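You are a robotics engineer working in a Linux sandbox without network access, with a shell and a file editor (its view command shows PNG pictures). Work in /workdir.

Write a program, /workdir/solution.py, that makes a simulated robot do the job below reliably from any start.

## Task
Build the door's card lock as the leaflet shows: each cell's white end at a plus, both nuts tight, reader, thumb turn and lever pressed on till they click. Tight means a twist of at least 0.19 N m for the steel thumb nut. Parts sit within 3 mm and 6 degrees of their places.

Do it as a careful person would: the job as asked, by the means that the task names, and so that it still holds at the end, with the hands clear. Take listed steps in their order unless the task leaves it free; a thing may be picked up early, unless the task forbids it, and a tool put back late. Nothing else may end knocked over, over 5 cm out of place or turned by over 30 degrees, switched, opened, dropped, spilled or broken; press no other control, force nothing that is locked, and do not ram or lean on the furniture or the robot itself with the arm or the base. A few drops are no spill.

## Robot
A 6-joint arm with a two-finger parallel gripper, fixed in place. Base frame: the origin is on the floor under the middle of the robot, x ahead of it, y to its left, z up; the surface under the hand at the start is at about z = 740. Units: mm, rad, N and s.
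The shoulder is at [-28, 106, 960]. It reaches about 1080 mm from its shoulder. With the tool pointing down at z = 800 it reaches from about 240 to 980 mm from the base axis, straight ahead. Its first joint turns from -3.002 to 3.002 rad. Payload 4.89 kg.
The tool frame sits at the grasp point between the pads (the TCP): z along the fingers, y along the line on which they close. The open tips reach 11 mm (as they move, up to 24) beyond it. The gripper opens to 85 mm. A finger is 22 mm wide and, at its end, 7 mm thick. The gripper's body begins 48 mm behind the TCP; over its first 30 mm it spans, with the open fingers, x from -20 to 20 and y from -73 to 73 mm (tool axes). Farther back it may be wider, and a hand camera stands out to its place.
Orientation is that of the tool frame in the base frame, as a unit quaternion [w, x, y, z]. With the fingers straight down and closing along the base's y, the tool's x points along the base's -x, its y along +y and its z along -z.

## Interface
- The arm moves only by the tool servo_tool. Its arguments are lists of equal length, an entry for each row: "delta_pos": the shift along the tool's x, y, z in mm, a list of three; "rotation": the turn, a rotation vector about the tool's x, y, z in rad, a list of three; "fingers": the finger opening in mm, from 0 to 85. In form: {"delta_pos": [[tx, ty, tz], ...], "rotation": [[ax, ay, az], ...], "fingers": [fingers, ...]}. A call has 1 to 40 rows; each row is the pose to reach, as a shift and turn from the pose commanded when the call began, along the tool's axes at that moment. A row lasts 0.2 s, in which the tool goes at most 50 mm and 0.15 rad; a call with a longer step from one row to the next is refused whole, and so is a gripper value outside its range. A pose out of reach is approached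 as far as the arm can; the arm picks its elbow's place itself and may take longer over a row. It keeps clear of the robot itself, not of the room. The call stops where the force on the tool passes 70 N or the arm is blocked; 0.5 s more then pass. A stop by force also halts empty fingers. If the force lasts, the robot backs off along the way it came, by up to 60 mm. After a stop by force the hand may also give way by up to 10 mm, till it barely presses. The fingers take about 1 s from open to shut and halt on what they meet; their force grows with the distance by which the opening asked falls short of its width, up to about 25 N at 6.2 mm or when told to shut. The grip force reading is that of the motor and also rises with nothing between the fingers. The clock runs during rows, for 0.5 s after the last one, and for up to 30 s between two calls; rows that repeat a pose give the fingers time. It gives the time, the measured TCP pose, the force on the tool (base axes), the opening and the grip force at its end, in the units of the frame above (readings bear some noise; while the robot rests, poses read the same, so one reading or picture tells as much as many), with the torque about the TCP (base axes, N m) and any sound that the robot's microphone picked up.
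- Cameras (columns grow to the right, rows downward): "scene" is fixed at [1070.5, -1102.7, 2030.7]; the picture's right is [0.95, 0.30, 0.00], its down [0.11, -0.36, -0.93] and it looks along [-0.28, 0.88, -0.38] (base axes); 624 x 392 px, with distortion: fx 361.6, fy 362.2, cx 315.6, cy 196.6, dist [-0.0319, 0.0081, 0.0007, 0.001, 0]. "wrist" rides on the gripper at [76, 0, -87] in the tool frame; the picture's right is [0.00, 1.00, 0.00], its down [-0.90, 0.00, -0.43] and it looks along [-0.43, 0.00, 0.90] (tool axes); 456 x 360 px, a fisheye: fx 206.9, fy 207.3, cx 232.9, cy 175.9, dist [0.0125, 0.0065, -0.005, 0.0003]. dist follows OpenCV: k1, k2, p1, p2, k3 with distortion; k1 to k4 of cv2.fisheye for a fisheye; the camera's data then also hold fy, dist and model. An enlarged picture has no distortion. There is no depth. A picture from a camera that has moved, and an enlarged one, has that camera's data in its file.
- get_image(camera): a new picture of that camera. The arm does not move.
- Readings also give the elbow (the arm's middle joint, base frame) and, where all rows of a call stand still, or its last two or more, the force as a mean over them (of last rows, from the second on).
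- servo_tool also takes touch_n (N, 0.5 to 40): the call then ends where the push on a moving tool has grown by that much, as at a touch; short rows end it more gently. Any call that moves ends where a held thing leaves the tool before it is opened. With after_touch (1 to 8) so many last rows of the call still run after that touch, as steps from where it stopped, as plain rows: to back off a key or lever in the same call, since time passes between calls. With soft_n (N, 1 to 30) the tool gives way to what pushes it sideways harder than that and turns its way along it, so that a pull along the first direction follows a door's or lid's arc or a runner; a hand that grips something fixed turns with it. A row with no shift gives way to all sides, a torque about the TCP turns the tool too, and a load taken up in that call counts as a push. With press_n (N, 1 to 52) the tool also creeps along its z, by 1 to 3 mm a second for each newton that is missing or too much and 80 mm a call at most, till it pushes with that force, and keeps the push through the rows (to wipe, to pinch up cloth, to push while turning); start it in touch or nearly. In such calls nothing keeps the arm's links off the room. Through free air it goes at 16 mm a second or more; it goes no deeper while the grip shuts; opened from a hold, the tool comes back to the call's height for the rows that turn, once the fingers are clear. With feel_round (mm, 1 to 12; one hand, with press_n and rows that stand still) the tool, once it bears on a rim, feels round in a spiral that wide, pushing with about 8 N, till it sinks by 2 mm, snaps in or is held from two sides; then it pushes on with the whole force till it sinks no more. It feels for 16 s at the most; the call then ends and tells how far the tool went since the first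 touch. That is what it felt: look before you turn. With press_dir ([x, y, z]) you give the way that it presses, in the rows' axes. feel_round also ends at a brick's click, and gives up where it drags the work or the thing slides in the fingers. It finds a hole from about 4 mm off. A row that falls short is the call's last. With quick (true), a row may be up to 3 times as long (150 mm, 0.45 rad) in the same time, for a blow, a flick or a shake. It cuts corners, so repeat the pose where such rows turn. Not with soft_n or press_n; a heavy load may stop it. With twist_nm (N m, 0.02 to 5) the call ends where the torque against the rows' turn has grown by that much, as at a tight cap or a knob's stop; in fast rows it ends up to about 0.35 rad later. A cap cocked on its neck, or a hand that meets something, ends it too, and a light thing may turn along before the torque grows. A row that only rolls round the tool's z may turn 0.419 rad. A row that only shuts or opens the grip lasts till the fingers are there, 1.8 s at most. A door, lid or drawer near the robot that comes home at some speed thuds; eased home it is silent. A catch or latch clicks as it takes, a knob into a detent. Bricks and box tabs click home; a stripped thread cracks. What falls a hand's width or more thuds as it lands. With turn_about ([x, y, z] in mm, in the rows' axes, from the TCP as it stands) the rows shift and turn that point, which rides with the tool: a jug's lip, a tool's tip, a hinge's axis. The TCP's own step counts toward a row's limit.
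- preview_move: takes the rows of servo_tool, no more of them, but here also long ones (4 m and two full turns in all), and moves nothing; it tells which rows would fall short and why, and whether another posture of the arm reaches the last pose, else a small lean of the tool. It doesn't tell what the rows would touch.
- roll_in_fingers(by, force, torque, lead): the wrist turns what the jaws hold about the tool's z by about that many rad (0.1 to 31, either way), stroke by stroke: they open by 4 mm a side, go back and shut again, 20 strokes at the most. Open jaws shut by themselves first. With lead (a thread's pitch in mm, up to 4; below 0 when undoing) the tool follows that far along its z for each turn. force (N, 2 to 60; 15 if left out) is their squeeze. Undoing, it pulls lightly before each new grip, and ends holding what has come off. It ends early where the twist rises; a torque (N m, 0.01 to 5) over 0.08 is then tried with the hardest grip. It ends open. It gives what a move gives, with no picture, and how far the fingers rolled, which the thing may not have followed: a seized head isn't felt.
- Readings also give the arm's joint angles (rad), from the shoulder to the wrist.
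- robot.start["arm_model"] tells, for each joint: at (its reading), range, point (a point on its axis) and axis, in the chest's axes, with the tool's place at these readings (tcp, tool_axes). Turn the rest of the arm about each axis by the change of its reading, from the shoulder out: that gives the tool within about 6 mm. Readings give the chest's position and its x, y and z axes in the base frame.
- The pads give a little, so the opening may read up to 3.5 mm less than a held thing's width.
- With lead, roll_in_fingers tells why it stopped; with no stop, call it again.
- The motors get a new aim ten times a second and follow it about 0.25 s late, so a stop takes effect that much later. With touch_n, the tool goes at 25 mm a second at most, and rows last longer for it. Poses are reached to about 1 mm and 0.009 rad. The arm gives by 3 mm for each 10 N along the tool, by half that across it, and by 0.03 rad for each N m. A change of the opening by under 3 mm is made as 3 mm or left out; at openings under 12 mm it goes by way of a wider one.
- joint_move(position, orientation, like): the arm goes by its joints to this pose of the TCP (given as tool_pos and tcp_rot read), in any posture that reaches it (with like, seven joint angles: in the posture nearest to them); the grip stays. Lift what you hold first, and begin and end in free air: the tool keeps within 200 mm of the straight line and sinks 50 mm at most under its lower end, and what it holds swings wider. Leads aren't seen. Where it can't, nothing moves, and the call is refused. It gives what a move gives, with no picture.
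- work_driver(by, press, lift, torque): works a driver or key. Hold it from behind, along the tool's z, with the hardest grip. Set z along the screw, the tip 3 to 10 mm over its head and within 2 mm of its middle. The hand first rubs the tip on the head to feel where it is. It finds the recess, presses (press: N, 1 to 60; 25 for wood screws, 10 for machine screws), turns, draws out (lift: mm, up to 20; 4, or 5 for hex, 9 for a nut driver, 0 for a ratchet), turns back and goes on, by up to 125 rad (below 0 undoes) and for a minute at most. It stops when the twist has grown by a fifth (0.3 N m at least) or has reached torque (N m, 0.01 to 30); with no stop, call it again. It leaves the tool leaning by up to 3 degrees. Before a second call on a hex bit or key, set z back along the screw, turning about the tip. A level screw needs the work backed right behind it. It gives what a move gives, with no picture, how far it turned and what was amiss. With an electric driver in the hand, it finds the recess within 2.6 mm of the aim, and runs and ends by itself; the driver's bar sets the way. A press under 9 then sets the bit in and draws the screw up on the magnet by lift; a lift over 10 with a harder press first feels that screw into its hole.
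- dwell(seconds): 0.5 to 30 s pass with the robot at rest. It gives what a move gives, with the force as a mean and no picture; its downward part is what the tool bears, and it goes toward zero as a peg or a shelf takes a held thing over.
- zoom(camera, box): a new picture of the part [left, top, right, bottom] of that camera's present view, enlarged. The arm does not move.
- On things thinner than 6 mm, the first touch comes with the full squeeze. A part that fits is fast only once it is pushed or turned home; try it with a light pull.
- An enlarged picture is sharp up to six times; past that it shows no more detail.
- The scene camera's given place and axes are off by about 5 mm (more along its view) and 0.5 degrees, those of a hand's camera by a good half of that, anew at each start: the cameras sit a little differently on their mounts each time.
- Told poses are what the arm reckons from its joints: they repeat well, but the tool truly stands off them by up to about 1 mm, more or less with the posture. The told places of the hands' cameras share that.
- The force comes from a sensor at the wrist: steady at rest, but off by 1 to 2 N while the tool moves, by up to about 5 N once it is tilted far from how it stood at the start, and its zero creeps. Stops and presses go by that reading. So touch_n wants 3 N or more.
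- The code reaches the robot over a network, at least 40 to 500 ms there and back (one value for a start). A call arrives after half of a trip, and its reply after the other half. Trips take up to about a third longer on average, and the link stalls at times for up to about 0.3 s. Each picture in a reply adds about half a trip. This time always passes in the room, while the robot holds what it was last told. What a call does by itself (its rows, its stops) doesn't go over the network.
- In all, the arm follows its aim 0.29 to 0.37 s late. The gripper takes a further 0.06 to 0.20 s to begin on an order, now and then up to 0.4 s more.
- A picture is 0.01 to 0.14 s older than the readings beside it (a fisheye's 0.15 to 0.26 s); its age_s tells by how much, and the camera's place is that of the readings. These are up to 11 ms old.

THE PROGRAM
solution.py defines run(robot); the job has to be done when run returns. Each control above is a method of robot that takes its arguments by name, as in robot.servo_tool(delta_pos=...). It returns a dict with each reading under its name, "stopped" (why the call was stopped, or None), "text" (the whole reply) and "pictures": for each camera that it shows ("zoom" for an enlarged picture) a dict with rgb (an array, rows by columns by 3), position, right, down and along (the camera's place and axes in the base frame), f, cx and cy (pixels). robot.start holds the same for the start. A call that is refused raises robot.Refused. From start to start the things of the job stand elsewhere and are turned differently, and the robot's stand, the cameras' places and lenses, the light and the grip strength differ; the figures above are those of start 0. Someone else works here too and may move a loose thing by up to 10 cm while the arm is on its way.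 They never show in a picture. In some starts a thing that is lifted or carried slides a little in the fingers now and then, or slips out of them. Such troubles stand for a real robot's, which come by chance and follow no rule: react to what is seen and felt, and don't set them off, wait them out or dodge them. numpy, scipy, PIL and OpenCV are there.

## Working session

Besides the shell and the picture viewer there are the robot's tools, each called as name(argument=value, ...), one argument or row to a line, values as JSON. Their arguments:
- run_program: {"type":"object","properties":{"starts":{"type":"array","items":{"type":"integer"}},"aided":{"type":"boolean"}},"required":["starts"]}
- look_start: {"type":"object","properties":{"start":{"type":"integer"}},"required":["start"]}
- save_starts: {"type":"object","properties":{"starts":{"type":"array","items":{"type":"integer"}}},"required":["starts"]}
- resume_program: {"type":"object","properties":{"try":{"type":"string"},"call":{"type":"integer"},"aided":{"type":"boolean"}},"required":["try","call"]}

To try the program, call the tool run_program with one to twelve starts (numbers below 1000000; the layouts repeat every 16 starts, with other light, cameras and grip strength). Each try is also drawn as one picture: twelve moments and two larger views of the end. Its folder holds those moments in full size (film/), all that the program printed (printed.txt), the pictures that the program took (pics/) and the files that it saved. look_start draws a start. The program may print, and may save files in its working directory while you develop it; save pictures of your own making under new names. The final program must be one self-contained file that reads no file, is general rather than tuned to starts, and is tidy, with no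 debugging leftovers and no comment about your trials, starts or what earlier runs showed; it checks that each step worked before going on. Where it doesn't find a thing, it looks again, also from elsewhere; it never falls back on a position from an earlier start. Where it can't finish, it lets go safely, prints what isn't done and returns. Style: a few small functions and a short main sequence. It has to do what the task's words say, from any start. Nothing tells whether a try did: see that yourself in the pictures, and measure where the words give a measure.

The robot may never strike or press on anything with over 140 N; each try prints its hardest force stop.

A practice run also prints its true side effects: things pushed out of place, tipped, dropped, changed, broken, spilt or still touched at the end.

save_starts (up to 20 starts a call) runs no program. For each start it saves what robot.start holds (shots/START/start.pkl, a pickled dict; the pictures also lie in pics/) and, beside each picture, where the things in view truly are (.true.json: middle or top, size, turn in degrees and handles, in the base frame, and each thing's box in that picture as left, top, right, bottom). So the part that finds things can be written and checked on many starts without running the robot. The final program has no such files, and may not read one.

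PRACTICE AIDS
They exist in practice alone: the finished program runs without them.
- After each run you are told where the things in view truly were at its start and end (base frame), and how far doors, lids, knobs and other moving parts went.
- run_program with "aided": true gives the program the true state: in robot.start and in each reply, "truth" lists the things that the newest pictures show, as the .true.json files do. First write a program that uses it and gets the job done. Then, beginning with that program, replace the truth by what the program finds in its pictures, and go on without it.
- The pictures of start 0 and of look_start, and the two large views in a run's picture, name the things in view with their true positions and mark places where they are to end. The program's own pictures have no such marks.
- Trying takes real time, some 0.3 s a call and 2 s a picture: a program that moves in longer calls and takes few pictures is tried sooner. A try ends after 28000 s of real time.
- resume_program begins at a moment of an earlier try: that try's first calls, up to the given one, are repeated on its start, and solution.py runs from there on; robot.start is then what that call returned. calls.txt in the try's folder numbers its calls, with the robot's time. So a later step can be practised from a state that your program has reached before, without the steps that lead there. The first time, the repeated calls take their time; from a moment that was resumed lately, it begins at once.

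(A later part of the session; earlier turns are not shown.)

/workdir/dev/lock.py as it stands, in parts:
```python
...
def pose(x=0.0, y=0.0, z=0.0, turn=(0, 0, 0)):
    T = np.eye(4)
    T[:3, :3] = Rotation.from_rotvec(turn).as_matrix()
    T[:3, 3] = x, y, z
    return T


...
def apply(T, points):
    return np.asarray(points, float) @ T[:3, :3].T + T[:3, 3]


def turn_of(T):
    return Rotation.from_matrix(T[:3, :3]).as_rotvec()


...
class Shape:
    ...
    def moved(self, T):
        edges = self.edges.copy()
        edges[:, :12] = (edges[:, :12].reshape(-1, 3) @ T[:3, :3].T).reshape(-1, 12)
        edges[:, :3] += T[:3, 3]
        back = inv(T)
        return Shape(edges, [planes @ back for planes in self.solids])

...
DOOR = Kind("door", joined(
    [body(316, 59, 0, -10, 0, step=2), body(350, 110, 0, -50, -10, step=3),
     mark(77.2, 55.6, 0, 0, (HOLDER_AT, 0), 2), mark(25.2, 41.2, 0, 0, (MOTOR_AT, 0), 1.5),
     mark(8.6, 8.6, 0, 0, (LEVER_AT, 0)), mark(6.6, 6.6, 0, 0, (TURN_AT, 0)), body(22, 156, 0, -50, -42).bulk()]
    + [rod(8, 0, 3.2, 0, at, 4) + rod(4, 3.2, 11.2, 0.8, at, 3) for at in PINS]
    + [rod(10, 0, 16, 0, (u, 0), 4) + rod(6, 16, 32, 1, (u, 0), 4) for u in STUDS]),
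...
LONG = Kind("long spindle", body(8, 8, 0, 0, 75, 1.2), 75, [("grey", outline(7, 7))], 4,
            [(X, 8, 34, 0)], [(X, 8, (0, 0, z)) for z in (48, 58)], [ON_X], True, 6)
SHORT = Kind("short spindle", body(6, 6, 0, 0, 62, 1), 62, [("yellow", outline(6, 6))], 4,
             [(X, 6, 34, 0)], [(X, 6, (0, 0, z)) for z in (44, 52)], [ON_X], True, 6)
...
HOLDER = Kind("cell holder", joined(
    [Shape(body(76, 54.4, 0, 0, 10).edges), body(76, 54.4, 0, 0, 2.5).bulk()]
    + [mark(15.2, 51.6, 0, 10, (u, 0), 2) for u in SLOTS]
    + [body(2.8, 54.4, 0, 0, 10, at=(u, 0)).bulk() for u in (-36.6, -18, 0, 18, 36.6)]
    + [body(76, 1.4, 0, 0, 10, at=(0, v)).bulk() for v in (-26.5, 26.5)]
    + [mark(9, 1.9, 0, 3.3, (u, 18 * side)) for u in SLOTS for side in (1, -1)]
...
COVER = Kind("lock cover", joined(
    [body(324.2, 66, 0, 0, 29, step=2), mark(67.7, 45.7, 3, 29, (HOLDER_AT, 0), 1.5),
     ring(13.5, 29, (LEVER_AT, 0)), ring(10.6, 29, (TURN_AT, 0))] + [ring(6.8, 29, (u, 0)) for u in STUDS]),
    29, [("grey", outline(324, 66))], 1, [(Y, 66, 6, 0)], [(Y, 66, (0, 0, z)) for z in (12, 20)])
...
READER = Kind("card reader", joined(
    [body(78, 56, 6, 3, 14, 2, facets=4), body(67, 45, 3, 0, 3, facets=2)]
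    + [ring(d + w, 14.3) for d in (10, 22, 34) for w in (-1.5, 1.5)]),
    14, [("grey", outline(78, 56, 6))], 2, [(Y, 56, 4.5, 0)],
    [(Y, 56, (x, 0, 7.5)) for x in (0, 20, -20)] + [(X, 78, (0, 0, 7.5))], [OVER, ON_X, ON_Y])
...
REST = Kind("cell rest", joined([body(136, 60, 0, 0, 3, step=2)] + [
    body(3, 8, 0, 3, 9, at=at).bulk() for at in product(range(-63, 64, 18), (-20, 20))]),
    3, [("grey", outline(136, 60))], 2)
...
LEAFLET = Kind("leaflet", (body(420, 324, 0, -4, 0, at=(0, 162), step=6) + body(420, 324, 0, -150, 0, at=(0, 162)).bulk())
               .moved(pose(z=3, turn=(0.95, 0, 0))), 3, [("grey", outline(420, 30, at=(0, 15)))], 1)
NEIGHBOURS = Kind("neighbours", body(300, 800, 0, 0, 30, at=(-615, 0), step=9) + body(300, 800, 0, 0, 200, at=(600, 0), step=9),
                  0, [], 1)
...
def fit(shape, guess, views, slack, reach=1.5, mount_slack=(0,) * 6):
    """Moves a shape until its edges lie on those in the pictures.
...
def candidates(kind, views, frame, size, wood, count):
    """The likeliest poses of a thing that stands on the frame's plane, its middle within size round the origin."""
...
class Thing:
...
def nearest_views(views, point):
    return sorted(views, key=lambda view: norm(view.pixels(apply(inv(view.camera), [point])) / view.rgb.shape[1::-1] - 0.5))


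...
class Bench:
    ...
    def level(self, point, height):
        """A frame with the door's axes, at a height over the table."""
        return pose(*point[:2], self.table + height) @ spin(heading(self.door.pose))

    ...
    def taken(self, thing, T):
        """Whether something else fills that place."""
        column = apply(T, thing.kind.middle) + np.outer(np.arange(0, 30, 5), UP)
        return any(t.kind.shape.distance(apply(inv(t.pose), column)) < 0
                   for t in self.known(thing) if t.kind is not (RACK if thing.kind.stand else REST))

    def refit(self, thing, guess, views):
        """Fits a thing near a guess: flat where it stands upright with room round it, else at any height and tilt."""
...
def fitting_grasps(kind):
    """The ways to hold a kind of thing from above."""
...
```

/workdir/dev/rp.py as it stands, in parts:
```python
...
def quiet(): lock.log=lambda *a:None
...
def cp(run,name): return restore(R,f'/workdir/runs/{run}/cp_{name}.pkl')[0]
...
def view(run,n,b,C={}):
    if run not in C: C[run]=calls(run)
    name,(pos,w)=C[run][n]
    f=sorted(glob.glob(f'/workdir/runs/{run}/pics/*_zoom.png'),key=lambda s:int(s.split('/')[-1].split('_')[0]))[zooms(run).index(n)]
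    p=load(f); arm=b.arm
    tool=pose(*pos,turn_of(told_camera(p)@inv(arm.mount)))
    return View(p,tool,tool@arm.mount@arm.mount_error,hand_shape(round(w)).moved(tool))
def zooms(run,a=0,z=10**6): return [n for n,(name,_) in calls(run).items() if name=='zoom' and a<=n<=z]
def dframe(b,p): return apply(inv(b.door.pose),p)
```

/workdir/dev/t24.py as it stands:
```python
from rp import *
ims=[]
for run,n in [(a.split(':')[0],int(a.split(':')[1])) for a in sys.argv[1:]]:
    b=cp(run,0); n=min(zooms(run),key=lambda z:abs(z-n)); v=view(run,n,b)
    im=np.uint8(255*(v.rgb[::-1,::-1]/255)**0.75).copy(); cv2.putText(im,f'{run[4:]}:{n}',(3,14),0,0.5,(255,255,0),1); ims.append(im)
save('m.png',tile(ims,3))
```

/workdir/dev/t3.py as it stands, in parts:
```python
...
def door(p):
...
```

```bash
cd /workdir; grep -v resid runs/035_start63/log.txt | grep -E "holder|TROUBLE|TRUTH cell|CHECKPOINT [0-9]|SHIFT" | sed -n '2,60p' | cut -c1-140; cd dev; OMP_NUM_THREADS=1 python t24.py 035_start63:300 035_start63:306 035_start63:308 035_start63:310 035_start54:269 035_start54:275
```

```text
CHECKPOINT 0 call 46
CHECKPOINT 1 call 63
CHECKPOINT 2 call 84
TROUBLE the clutch motor is not where it was call 88
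CHECKPOINT 3 call 119
CHECKPOINT 4 call 141
inspect cell holder 0.97 0.98 [-0.36 -0.03 -0.61]
SHIFT cell holder [ 180.34 -157.16  -50.02]
pregrasp cell holder 0.94 [-0.05  0.13 -0.46] z 0.32 tilt 0.42
TROUBLE stopped in row 6: the held thing left the tool; the commanded pose is now the measured one call 151
examine cell holder 0.86 [343.75 740.03 744.65] door [-420.42   51.61  -44.72] tilt 1.35
pregrasp cell holder 0.90 [ 0.08  0.08 -0.23] z -0.06 tilt 0.12
TROUBLE stopped in row 22: the held thing left the tool; the commanded pose is now the measured one call 170
examine cell holder 0.88 [423.14 429.54 744.82] door [-144.89 -112.06  -44.58] tilt 0.19
pregrasp cell holder 0.94 [ 0.04 -0.07  0.08] z 0.31 tilt 0.04
   verify cell holder 0.90 [-0.1   0.3   0.23] [0.71 0.2  0.04] 0.70 
TRUTH cell holder [-0.2  0.5  0.4] yaw 0 tilt 0
CHECKPOINT 5 call 194
CHECKPOINT 6 call 215
TRUTH cell [-0.6 -0.4  0.3] yaw 0 tilt 3
CHECKPOINT 7 call 233
TRUTH cell [-1.   0.3  0.3] yaw 0 tilt 3
CHECKPOINT 8 call 253
TRUTH cell [0.1 0.9 0.3] yaw 0 tilt 9
CHECKPOINT 9 call 274
TRUTH cell [-0.9  0.9  0.3] yaw 0 tilt 9
CHECKPOINT 10 call 298
   verify cell holder 0.79 [-0.21 -0.52  1.3 ] [ 3.38 -0.58 -0.22] 3.28 
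   verify cell holder 0.78 [-0.43  0.14  0.03] [ 4.28 -0.19 -0.39] 2.18 
   verify cell holder 0.75 [-0.47  0.15  0.06] [ 4.63  0.03 -0.15] 2.28 
   verify cell holder 0.74 [-0.44  0.12 -0.03] [ 4.63 -0.03 -0.15] 2.19 
TROUBLE not seated cell holder call 310
TROUBLE not seated cell call 316
TROUBLE not seated cell call 328
inspect cell holder 0.88 0.89 [0.07 0.6  0.78]
   verify cell holder 0.89 [0.05 0.41 0.55] [ 0.09 -2.78 -0.18] 2.44 
   verify cell holder 0.89 [-0.23  0.43  0.48] [ 0.61 -0.62 -0.17] 1.17 
TRUTH cell holder [-0.9 -0.2  0.4] yaw 0 tilt 0
CHECKPOINT 5 call 337
TRUTH cell [-1.2  0.1  0.3] yaw 0 tilt 6
CHECKPOINT 7 call 342
TROUBLE stopped in row 3: the held thing left the tool; the commanded pose is now the measured one call 352
TRUTH cell [-0.5  0.1  0.3] yaw 0 tilt 9
CHECKPOINT 9 call 393
   verify cell holder 0.71 [-0.35 -0.35  0.83] [ 3.5  -3.56 -0.66] 4.83 
   verify cell holder 0.66 [-0.81 -0.27 -0.84] [ 2.58 -0.05 -0.12] 0.41 
CHECKPOINT 11 call 424
CHECKPOINT 12 call 451
TROUBLE stopped in row 22: the held thing left the tool; the commanded pose is now the measured one call 462
CHECKPOINT 13 call 499
CHECKPOINT 14 call 517
CHECKPOINT 15 call 542
TROUBLE stopped in row 9: the held thing left the tool; the commanded pose is now the measured one call 553
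TROUBLE stopped in row 23: the held thing left the tool; the commanded pose is now the measured one call 570
CHECKPOINT 16 call 607
CHECKPOINT 17 call 631
```

View /workdir/pics/m.png

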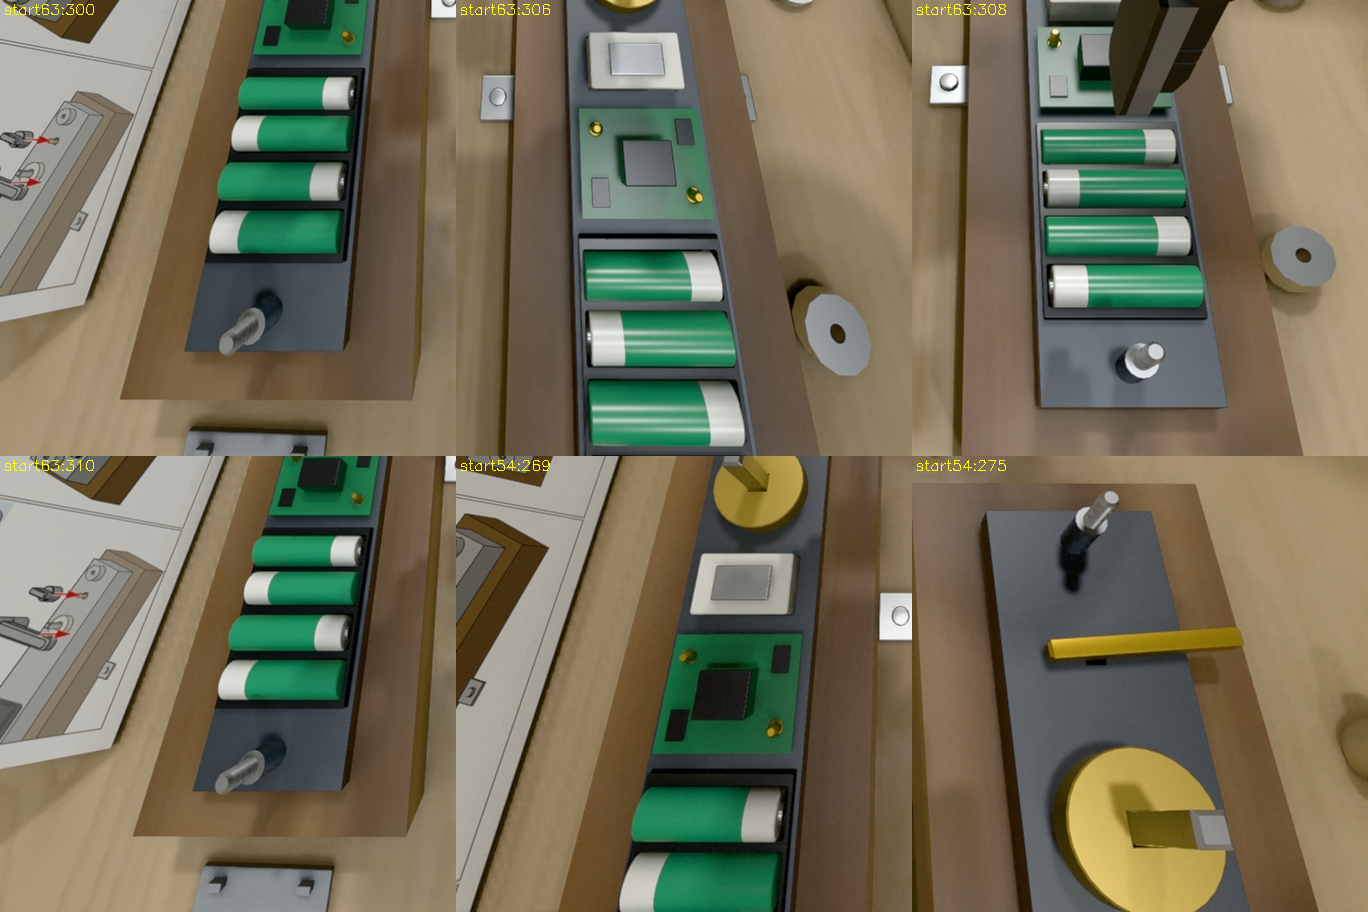

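```bash
cd /workdir; grep -v resid runs/035_start54/log.txt | sed -n '/CHECKPOINT 1 /,/CHECKPOINT 2 /p' | cut -c1-150; grep -v resid runs/035_start54/log.txt | grep -E "TROUBLE|truth|examine short|TRUTH short|pregrasp short|SHIFT" | cut -c1-170; grep -h -A3 "pregrasp .* spindle" runs/03[145]*/log.txt | grep -c . ; for f in runs/03[145]*/log.txt; do grep -v resid $f | awk '/^pregrasp (long|short)/{on=1; printf "%s:", $2} on&&/hold|slid/{printf " %s%s", ($1=="hold"?"":"s"), $2} on&&/wiggle/{printf " W"} on&&/feel round/{printf " F"} on&&/verify/{printf " v%s", $4} /^TRUTH|^TROUBLE/{if(on)printf " | "; on=0}'; echo; done
```

```text
CHECKPOINT 1 call 61
inspect short spindle 0.70 0.82 [-0.33 -1.09  0.13]
   again 0.82 0.86 [-0.55 -1.25  0.13]
grasp [ 0.    0.   58.43] width 6 lean 0.00 then 0.00 rest 0.00 cost 0.00 open 15
pregrasp short spindle 0.98 [0.12 1.14 0.12] z 6.11 tilt 0.44
   grip 6.00 6 [-0.3, 0.5, 0.6] [ 0.23 -0.17  0.04]
   hold 0.87 [0.15 0.06 0.12] [ 0.01 -0.2  -0.17] 6.00
   hold 0.48 [0.26 0.22 0.09] [0.18 0.02 0.01] 6.00
   slid? 0.81 [ 1.66  0.04 -0.05] [-0.36  8.8   0.93]
   drift 0.71 [-0.04  0.21 -0.33] 0.04
   miss [-0.27 -0.32 35.62] [-0.18 -0.2   0.04] [2.4, -1.0, 6.2] 228.10
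   miss [-0.26 -0.1  34.42] [-0.24 -0.35  0.04] [-0.3, 0.3, 0.4] 229.30
   wiggle
   miss [-1.12 -0.16 34.23] [0.05 0.15 0.06] [-0.6, 0.8, -0.1] 236.80
   miss [-1.26 -0.16 33.53] [0.05 0.15 0.06] [-0.4, 0.5, -0.4] 238.10
   hold 0.48 [-0.25 -0.06 -0.13] [ 0.43  0.07 -0.37] 6.00
   slid? 0.74 [ 2.02 -0.01 -0.17] [ 0.22 10.3   0.21]
   drift 0.74 [-0.   -0.11 -0.39] 0.05
   height 35.28
   miss [ 0.06 -0.09 33.51] [ 0.06  0.08 -0.06] [0.1, -0.4, 2.5] 245.10
   miss [ 0.13 -0.18 33.11] [0.04 0.07 0.05] [0.5, -0.1, 0.1] 246.40
   feel round
   miss [ 0.89  1.04 25.31] [-0.12  0.02  0.39] [0.3, -0.6, 0.4] 255.00
   miss [ 0.99  1.06 25.3 ] [-0.1  -0.07  0.54] [0.6, -0.2, 0.5] 256.10
   feel round
   miss [ 0.72  1.46 19.47] [-1.47  0.59 -1.3 ] [-0.3, -0.2, 0.7] 267.10
   miss [ 0.7   1.25 19.46] [-1.59  0.54 -1.21] [0.2, 0.1, 0.1] 268.30
   feel round
   miss [-4.19  0.77 12.3 ] [-1.58  2.14 -0.09] [0.3, 0.5, 1.3] 278.00
   miss [-4.33  0.63 12.2 ] [-1.58  2.14 -0.09] [0.1, 0.3, 0.3] 279.20
   feel round
   miss [-10.04  -0.19   6.75] [-1.9   5.49 -0.7 ] [-0.2, 0.5, 0.8] 285.20
   miss [-10.04  -0.19   6.75] [-1.9   5.49 -0.7 ] [0.1, 0.0, 1.0] 286.40
   feel round
   miss [-15.15  -3.64  -0.76] [-2.28  7.08  1.27] [-1.2, 1.4, 7.6] 303.70
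   miss [-15.1   -3.22  -0.76] [-2.09  7.11  2.34] [-1.9, 2.7, 8.1] 304.80
   hold 0.62 [-0.16  0.07 -0.11] [ 0.4   0.05 -1.15] 6.00
   drift 0.82 [-0.23 -0.14 -0.1 ] 0.05
   height -0.39
   drift 0.70 [-0.24 -0.04 -0.18] 0.04
   verify short spindle 0.52 [-0.11 -1.64 -0.74] [-0.37 -1.06  0.45] -0.67 
TRUTH short spindle [  2.1 -14.    2.5] yaw 107 tilt 90
cpu 109.21 5585.61
CHECKPOINT 2 call 101
pregrasp short spindle 0.98 [0.12 1.14 0.12] z 6.11 tilt 0.44
TRUTH short spindle [  2.1 -14.    2.5] yaw 107 tilt 90
SHIFT cell [-315.11  104.53  -49.89]
TROUBLE stopped in row 31: the held thing left the tool; the commanded pose is now the measured one call 240
   truth [([-120.0, 1.0, 4.0], 90, 9), ([-312.0, 110.0, -42.0], 277, 5), ([-84.0, 1.0, 4.0], 90, 3), ([-102.0, 1.0, 4.0], 270, 9)]
TROUBLE not seated short spindle call 279
examine short spindle 0.74 [ 283.3  -635.91  791.54] door [108.55 -14.56   2.  ] tilt 89.96
pregrasp short spindle 0.93 [-0.38  0.29 -0.08] z 51.55 tilt 88.62
TRUTH short spindle [-0.7  0.1  0.5] yaw -180 tilt 180
TROUBLE stopped in row 6: the held thing left the tool; the commanded pose is now the measured one call 400
   truth [([-55.0, -81.0, -45.0], 35, 0)]
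324
long: 0.76 0.60 F 0.96 v0.82 | short: 0.90 0.90 F 0.91 v0.88 | 
long: 0.93 0.96 1.00 v0.89 | short: 0.96 0.99 0.96 v0.88 | 
long: 0.85 0.90 0.98 v0.90 | short: 0.94 0.99 0.98 v0.82 | 
long: 0.84 0.94 1.00 v0.91 | short: 0.98 0.99 1.00 v0.94 | 
long: 0.96 0.86 1.00 v0.86 | short: 0.99 0.99 0.94 v0.93 | 
long: 0.88 0.82 0.71 v0.87 | short: 0.98 0.86 F 0.87 v0.88 | 
long: 0.98 | long: 0.54 s0.76 0.43 s0.72 F 0.69 F 0.80 v0.76 | short: 0.91 0.96 0.94 v0.86 | 
long: 0.92 0.83 1.00 v0.85 | short: 0.97 0.98 0.89 v0.90 | 
long: 0.93 1.00 1.00 v0.90 | short: 0.98 0.96 0.95 v0.84 | 
long: 0.80 0.89 1.00 v0.95 | short: 0.99 0.92 W 0.97 F 1.00 v0.93 v0.83 | 
long: 0.90 0.92 1.00 v0.86 | short: 0.96 1.00 1.00 v0.90 | 
long: 0.95 0.99 1.00 v0.87 | short: 0.96 1.00 1.00 v0.89 | 
long: 0.93 0.81 0.97 v0.88 | short: 0.90 0.97 W 0.96 v0.97 | 
long: 0.87 0.90 0.97 v0.83 | short: 0.98 1.00 W 1.00 v0.88 | 
long: 0.74 0.93 0.97 v0.85 | short: 0.86 0.96 W 0.94 v0.93 | 
long: 0.95 0.94 1.00 v0.84 | short: 1.00 1.00 W 1.00 v0.85 | 
long: 0.79 0.77 0.82 v0.85 | short: 0.98 0.91 0.95 v0.92 | 
long: 0.89 0.85 0.90 v0.92 | short: 0.92 0.95 0.97 v0.88 | 
long: 0.47 s0.57 0.44 s0.74 W 0.64 F 0.41 s0.66 v0.63 | short: 1.00 0.98 0.96 v0.89 | long: | long: | long: | 
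long: 0.92 0.78 0.97 v0.86 | short: 0.95 0.99 0.95 v0.91 v0.88 | 
long: 0.94 0.90 1.00 v0.93 | short: 0.94 0.89 W 0.94 v0.93 | 
long: 0.73 0.81 0.84 v0.70 | short: 0.98 0.96 0.99 v0.86 v0.71 | 
long: 0.97 0.94 0.96 v0.85 | short: 0.87 0.48 s0.81 W 0.48 s0.74 F F F F F 0.62 v0.52 | short: 0.90 0.82 W 0.84 v0.80 | 
long: 0.92 0.92 1.00 v0.70 | short: 0.94 0.97 0.89 v0.86 | 
long: 0.97 0.84 1.00 v0.86 | short: 0.97 0.98 0.96 v0.92 | 
long: 0.89 0.94 0.97 v0.89 | short: 0.98 0.93 0.95 v0.91 | 
long: 0.83 0.88 0.78 v0.87 | short: | 
long: 0.84 0.80 0.95 v0.89 | short: 0.99 1.00 0.97 v0.95 | 
long: 0.89 0.94 W 0.88 v0.89 | short: 0.90 0.99 0.95 v0.87 | 
long: 0.97 0.97 1.00 v0.84 | short: 0.98 1.00 1.00 v0.85 | 
```

```bash
cd /workdir/dev; cat > t25.py <<'E'
from rp import *
def test(run,kind,ns):
    b=cp(run,0); quiet()
    g=fitting_grasps(kind)[0]
    ih=inv(g.tool)
    for n in ns:
        v=view(run,n,b); out=[]
        for dz in range(0,26,2):
            shape=kind.shape.moved(pose(z=dz)@ih)
            f=fit(shape,v.tool,[v],(0.3,0.5,0.8,0.01,0.005,0.03),2)
            out.append('%.2f/%.2f'%(f.sure,f.support))
        print(run,n,' '.join(out))
z=zooms('035_start54',61,101); print(z)
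test('035_start54',SHORT,z[2:5]); test('035_start48',LONG,(50,52))
print(zooms('031_start15',40,140))
E
OMP_NUM_THREADS=1 python t25.py; OMP_NUM_THREADS=1 python t24.py 035_start54:71 035_start54:74 035_start54:82
```

```text
[61, 63, 66, 71, 74, 81, 97, 101]
035_start54 66 0.28/0.55 0.27/0.53 0.28/0.55 0.27/0.52 0.35/0.55 0.43/0.57 0.36/0.55 0.31/0.54 0.51/0.61 0.44/0.60 0.37/0.59 0.33/0.57 0.42/0.59
035_start54 71 0.76/0.87 0.40/0.65 0.58/0.70 0.49/0.62 0.50/0.63 0.41/0.58 0.41/0.59 0.41/0.59 0.25/0.50 0.24/0.48 0.24/0.46 0.24/0.45 0.22/0.43
035_start54 74 0.42/0.49 0.48/0.53 0.48/0.54 0.33/0.47 0.43/0.52 0.39/0.47 0.38/0.48 0.22/0.43 0.21/0.41 0.22/0.42 0.20/0.40 0.21/0.40 0.22/0.41
035_start48 50 0.37/0.52 0.25/0.50 0.43/0.61 0.42/0.62 0.37/0.58 0.41/0.61 0.40/0.60 0.67/0.75 0.65/0.74 0.69/0.73 0.62/0.70 0.36/0.54 0.42/0.52
035_start48 52 0.28/0.45 0.35/0.48 0.33/0.48 0.34/0.47 0.30/0.43 0.44/0.52 0.44/0.52 0.45/0.53 0.43/0.48 0.41/0.47 0.44/0.49 0.21/0.39 0.21/0.39
[40, 42, 47, 49, 52, 55, 57, 60, 65, 68, 71, 74, 76, 78, 83, 85, 89, 92, 95, 99, 108, 110, 112, 115, 120, 122, 125, 128, 130, 134]
```

View /workdir/pics/m.png

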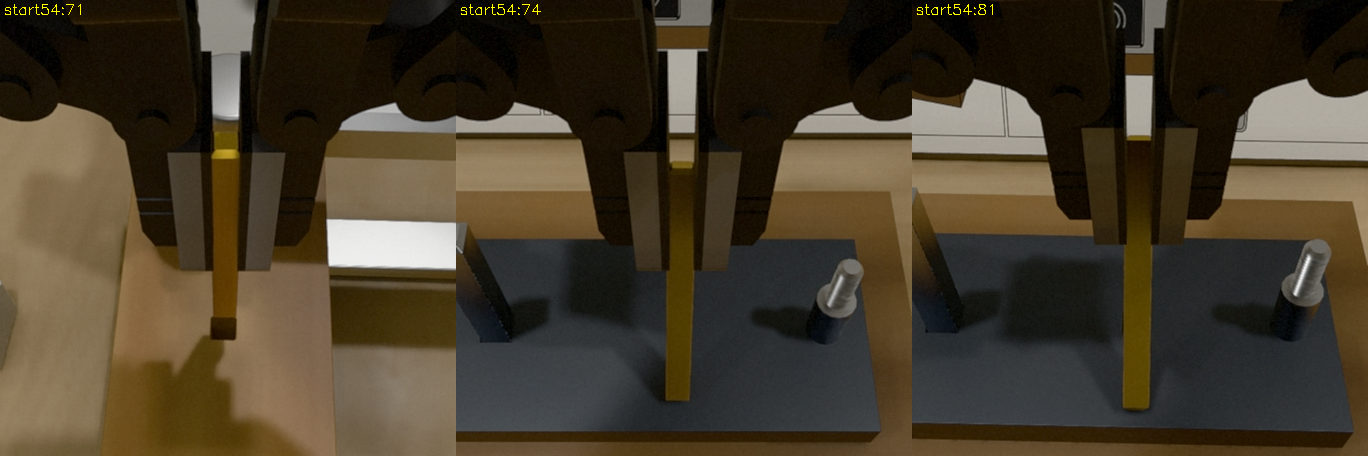

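```bash
cd /workdir/dev; cat > t25.py <<'E'
from rp import *
def test(run,kind,ns):
    b=cp(run,0); quiet()
    g=fitting_grasps(kind)[0]
    ih=inv(g.tool)
    for n in ns:
        v=view(run,n,b); out=[]; t0=time.time()
        for dz,pv in product((0,6,12,18),(-0.4,-0.2,0,0.2,0.4)):
            s=pose(z=15+dz,turn=(0,pv,0))@pose(z=-15)@ih
            f=fit(kind.shape.moved(s),v.tool,[v],(3, 0.5, 3, 0.03, 0.1, 0.05), 5)
            T=inv(v.tool)@f.pose@s
            out.append((f.sure,f.support,T[:3,3]-ih[:3,3],np.degrees(turn_of(T@inv(ih)))[1]))
        print(run,n,'%.1fs'%(time.time()-t0))
        for o in sorted(out,key=lambda o:-o[0])[:6]: print('   %.2f %.2f'%o[:2],o[2],'%.1f'%o[3])
test('035_start54',SHORT,(71,74,81)); test('035_start48',LONG,(50,52))
E
OMP_NUM_THREADS=1 python t25.py; grep -E "^(7[1-6]) " ../runs/035_start54/texts.txt | cut -c1-150;  grep -v resid ../runs/031_start15/log.txt | sed -n '/CHECKPOINT 0 /,/CHECKPOINT 1 /p' | cut -c1-130 | tail -32
```

```text
035_start54 71 1.1s
   0.69 0.82 [-3.34  0.11  3.96] -5.5
   0.69 0.81 [-2.19  0.1   1.78] -4.3
   0.68 0.76 [1.86 0.21 7.22] 2.2
   0.67 0.73 [0.62 0.25 9.87] 3.3
   0.62 0.82 [-1.15 -0.02  0.13] 1.8
   0.61 0.70 [ 6.07  0.36 -1.24] 6.6
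035_start54 74 1.1s
   0.83 0.93 [19.45  0.82  8.69] 26.1
   0.81 0.87 [23.49  0.88 -1.66] 32.9
   0.77 0.91 [19.88  0.85  7.42] 25.1
   0.77 0.91 [20.34  0.86  5.98] 23.9
   0.67 0.83 [ 6.78  0.48 -5.64] 1.0
   0.67 0.87 [19.3   0.86  8.65] 22.1
035_start54 81 0.9s
   0.84 0.93 [33.05  0.53 -2.53] 39.8
   0.82 0.92 [33.26  0.53 -3.54] 38.1
   0.82 0.92 [33.17  0.53 -3.06] 39.0
   0.54 0.82 [25.64  0.45 -1.58] 25.8
   0.53 0.82 [26.62  0.45 -1.17] 28.1
   0.52 0.79 [23.75  0.43 -3.03] 22.8
035_start48 50 1.1s
   0.85 0.88 [-0.56 -0.18 14.94] -2.8
   0.85 0.88 [-1.39 -0.17 16.93] -2.3
   0.67 0.75 [ 0.1  -0.19 13.63] -0.2
   0.63 0.72 [ 0.99 -0.17 12.05] 5.0
   0.62 0.72 [ 1.71 -0.19 10.06] 1.7
   0.61 0.71 [ 4.53 -0.19  4.38] 9.7
035_start48 52 1.2s
   0.96 0.98 [22.84 -0.09 11.99] 22.3
   0.82 0.88 [23.06 -0.09 11.65] 24.9
   0.80 0.87 [23.49 -0.12 10.  ] 23.4
   0.71 0.88 [17.65 -0.    7.66] 13.1
   0.58 0.74 [15.86 -0.06  6.45] 8.5
   0.56 0.68 [10.12  0.31  0.71] 3.2
71 zoom [('camera', 'wrist')] None None None None 
72 servo_tool [] [209.6, -640.3, 849.5] [-0.1, 0.5, -0.1] [-0.06, -0.02, -0.01] 6.0 
73 servo_tool [] [295.3, -644.9, 859.0] [-0.1, 1.6, 3.2] [-0.01, -0.05, -0.02] 6.0 
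74 zoom [('camera', 'wrist')] None None None None 
75 servo_tool [] [297.5, -646.1, 853.5] [1.1, 0.2, 6.5] [0.06, 0.0, -0.02] 6.0 
76 servo_tool [] [296.3, -646.3, 853.8] [2.5, 0.0, 6.6] [0.03, -0.12, -0.04] 6.0 
CHECKPOINT 0 call 38
inspect long spindle 0.92 0.93 [ 0.1  -0.64  0.01]
grasp [ 0.   -0.   58.47] width 8 lean 0.01 then 0.00 rest 0.00 cost 0.00 open 17
pregrasp long spindle 0.96 [-0.07  0.01  0.09] z 6.11 tilt 0.46
   grip 8.00 8 [-0.5, 0.2, 0.5] [-0.39  0.53  0.27]
   hold 0.85 [0.11 0.3  0.09] [ 0.15 -0.12 -0.03] 8.00
   hold 0.90 [-0.12  0.05 -0.  ] [-0.16 -0.21  0.2 ] 8.00
   drift 0.97 [-0.1  -0.17 -0.2 ] 0.02
   miss [-0.19  0.38 32.82] [ 0.15  0.12 -0.15] [-0.1, 0.2, -0.3] 161.80
   miss [0.17 0.02 0.52] [ 0.15  0.12 -0.15] [-0.8, 0.4, 2.4] 167.30
   miss [0.17 0.02 0.52] [ 0.15  0.12 -0.15] [-0.8, 0.4, 2.4] 167.30
   hold 0.98 [ 0.01 -0.38  0.01] [ 1.09 -0.01 -0.64] 8.00
   drift 0.92 [ 0.03 -0.12  0.03] 0.02
   height 0.37
   drift 0.97 [-0.13  0.18 -0.08] 0.03
   verify long spindle 0.90 [-0.67  0.19  0.61] [0.13 0.77 0.92] 0.68 
TRUTH long spindle [0.3 0.4 0.2] yaw 0 tilt 0
cpu 67.38 8837.32
CHECKPOINT 1 call 55
```

```bash
cd /workdir; grep -E "^(16[3-9]|17[0-1]) " runs/035_start48/texts.txt | cut -c1-260; grep -B8 "cannot get" runs/035_start48/log.txt | cut -c1-150; grep -h "verify" runs/03[45]*/log.txt | sed -E 's/ *verify ([a-z ]*) ([01]\.[0-9]+) .*/\1:\2/' | awk -F: '{n[$1]++; if($2<0.75)l[$1]=l[$1]" "$2} END{for(k in n)print k,n[k],l[k]}'; grep -h "   hold" runs/03[45]*/log.txt | awk '{print $NF, $2}' | awk '{w=int($1+0.5); n[w]++; if($2<0.65) l[w]=l[w]" "$2} END{for(k in n)print k,n[k],l[k]}' | sort -n
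```

```text
163 servo_tool [] [836.5, 210.4, 911.9] [0.4, 0.3, 0.6] [-0.05, 0.04, 0.0] 46.0 
164 zoom [('camera', 'wrist')] None None None None 
165 servo_tool [] [782.6, 262.7, 790.5] [-0.9, -0.8, 6.3] [0.23, 0.0, 0.05] 51.2 
166 servo_tool [] [783.0, 262.4, 790.8] [-1.4, -1.5, 11.7] [0.44, -0.05, 0.08] 51.2 
167 zoom [('camera', 'wrist')] None None None None 
168 servo_tool [] [783.4, 262.6, 789.2] [-6.6, -6.2, 30.4] [1.35, -0.21, 0.26] 52.0 
169 servo_tool [] [784.2, 262.2, 788.9] [-10.6, -8.9, 47.9] [2.24, -0.32, 0.46] 52.8 
170 servo_tool [] [785.3, 259.9, 787.1] [-7.7, -12.9, 43.1] [2.36, -0.25, 0.36] 60.8 
171 servo_tool [] [783.0, 266.2, 808.2] [0.4, 0.6, -0.1] [-0.09, 0.04, -0.03] 59.1 
      resid [0.81 0.48 1.7 ] [-2.61 -1.08 -0.  ] False {}
inspect spring cassette 0.78 0.81 [0.1  0.06 0.07]
grasp [ 0.   0.  24.4] width 42 lean 0.00 then 0.00 rest 0.00 cost 0.00 open 51
      resid [-0.04  0.6  -2.97] [-14.02  -0.03  -2.37] False {}
      resid [-0.44  0.9  -3.27] [-4.1   4.16 -4.37] False {}
pregrasp spring cassette 0.95 [ 0.01 -0.04  0.02] z 0.06 tilt 0.06
      resid [-0.85  0.66 -9.64] [-30.25  14.3   -5.5 ] False {}
      resid [-1.65  1.06 -9.34] [-32.24  14.26 -11.5 ] False {}
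TROUBLE the arm cannot get there call 169
long spindle 47  0.63 0.20 0.14 0.15 0.20 0.70 0.70
thumb turn 18  0.68 0.70 0.70 0.69 0.73 0.67 0.74 0.70
cell 220  0.64 0.74 0.71 0.72 0.65 0.66 0.64 0.59 0.69 0.66 0.73 0.61 0.65 0.55 0.69 0.70
nylon bush 18 
short spindle 50  0.67 0.66 0.71 0.52 0.37 0.23 0.21 0.19
card reader 18 
thumb nut 36  0.73 0.74 0.73
lever 18 
circuit board 42 
cell holder 67  0.72 0.74 0.69 0.70 0.72 0.74 0.72 0.71 0.74 0.72 0.74 0.74 0.71 0.66
clutch motor 43 
lock cover 18 
spring cassette 46 
6 68  0.48 0.48 0.62
8 67  0.47 0.44 0.64 0.41
10 56 
16 60  0.63
18 7  0.33
24 51  0.38 0.58 0.56
25 45 
26 31 
27 34 
30 9 
31 9 
32 37 
40 60  0.51 0.62 0.50
42 102  0.46 0.59 0.59 0.61
50 237  0.64 0.63 0.58
51 12 
54 55  0.38
55 9 
56 55 
66 55 
```

```bash
cd /workdir/dev; cat t22.py; cat > t27.py <<'E'
from rp import *
run='035_start56'
b=cp(run,0); quiet()
z=zooms(run,0,51); print(z)
ov=[view(run,n,b) for n in z[-13:-5]]
b.things=[t for t in b.things if t.kind in (DOOR,LEAFLET,NEIGHBOURS,COVER,READER)]
for kind in (HOLDER,REST):
    for s,g in candidates(kind,ov,b.level(b.door.pose[:3,3],0),b.SIZE,b.wood,10):
        f=b.refit(Thing(kind),g,nearest_views(ov,apply(g,kind.middle))[:1+(kind.radius>60)])
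        print(kind.name,'%.2f %.2f'%(s,f.sure),dframe(b,g[:3,3]),b.taken(Thing(kind),f.pose))
print([(t.kind.name,dframe(b,t.pose[:3,3])) for t in b.things])
E
OMP_NUM_THREADS=1 python t27.py; OMP_NUM_THREADS=1 python t24.py 035_start56:24 035_start56:26 035_start56:38
```

```text
from rp import *
import pickle,cProfile,pstats
quiet()
for run in sys.argv[1:]:
    src={'028_start4':'023_start4','028_start5':'023_start5'}.get(run,run)
    b=cp(src,0); 
    if src.startswith('023'): P=loadall(src); Z=zooms(src,0,60)
    else: Z=zooms(src,0,60)
    V=[view(src,n,b) for n in Z[7:15]]
    old=[(t.kind,t.pose) for t in b.things]
    b.things=b.things[:1]; b.overview=lambda:V; b.locate=lambda t:None
    out=[]; lock.log=lambda *a: out.append(f'{a[1]} {a[2]:.2f} {a[3][:2].round()}')
    t0=time.process_time()
    pr=cProfile.Profile(); pr.enable(); b.survey(); pr.disable()
    print(run,round(time.process_time()-t0),' | '.join(out),flush=True)
pstats.Stats(pr).sort_stats('tottime').print_stats(8)
[4, 6, 11, 13, 15, 18, 20, 22, 24, 26, 28, 32, 34, 37, 39, 41, 43, 45, 47, 49, 51]
cell holder 0.55 0.48 [-299.28    5.16  -49.98] False
cell holder 0.46 0.00 [-118.68   -5.16  -49.99] True
cell holder 0.38 0.00 [129.    -5.16 -50.01] True
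cell holder 0.38 0.28 [-258.      5.16  -49.99] False
cell holder 0.36 0.00 [-87.72  -5.16 -49.99] True
cell holder 0.36 0.30 [-278.64    5.16  -49.98] False
cell holder 0.36 0.33 [  77.4  -232.2   -49.99] True
cell holder 0.36 0.25 [-190.92 -242.52  -49.97] True
cell holder 0.34 0.21 [ -36.12 -237.36  -49.98] True
cell holder 0.34 0.00 [134.16 211.56 -50.02] True
cell rest 0.69 0.00 [102.   -12.   -50.01] True
cell rest 0.68 0.00 [-90.   -12.   -49.99] True
cell rest 0.67 0.77 [-270.      6.    -49.98] False
cell rest 0.66 0.60 [-156.   -240.    -49.97] True
cell rest 0.65 0.00 [ -60.   -240.    -49.98] True
cell rest 0.63 0.00 [ 48. -12. -50.] True
cell rest 0.61 0.00 [-54. -12. -50.] True
cell rest 0.61 0.00 [ 18. -12. -50.] True
cell rest 0.59 0.00 [-24. -12. -50.] True
cell rest 0.58 0.00 [-114.   -240.    -49.98] True
[('door', array([-0.,  0.,  0.])), ('leaflet', array([ 65.07, 102.8 , -49.99])), ('neighbours', array([ -0.,  -0., -50.])), ('lock cover', array([ -62.11, -235.01,  -50.08])), ('card reader', array([ 329.28, -214.16,  -50.  ]))]
```

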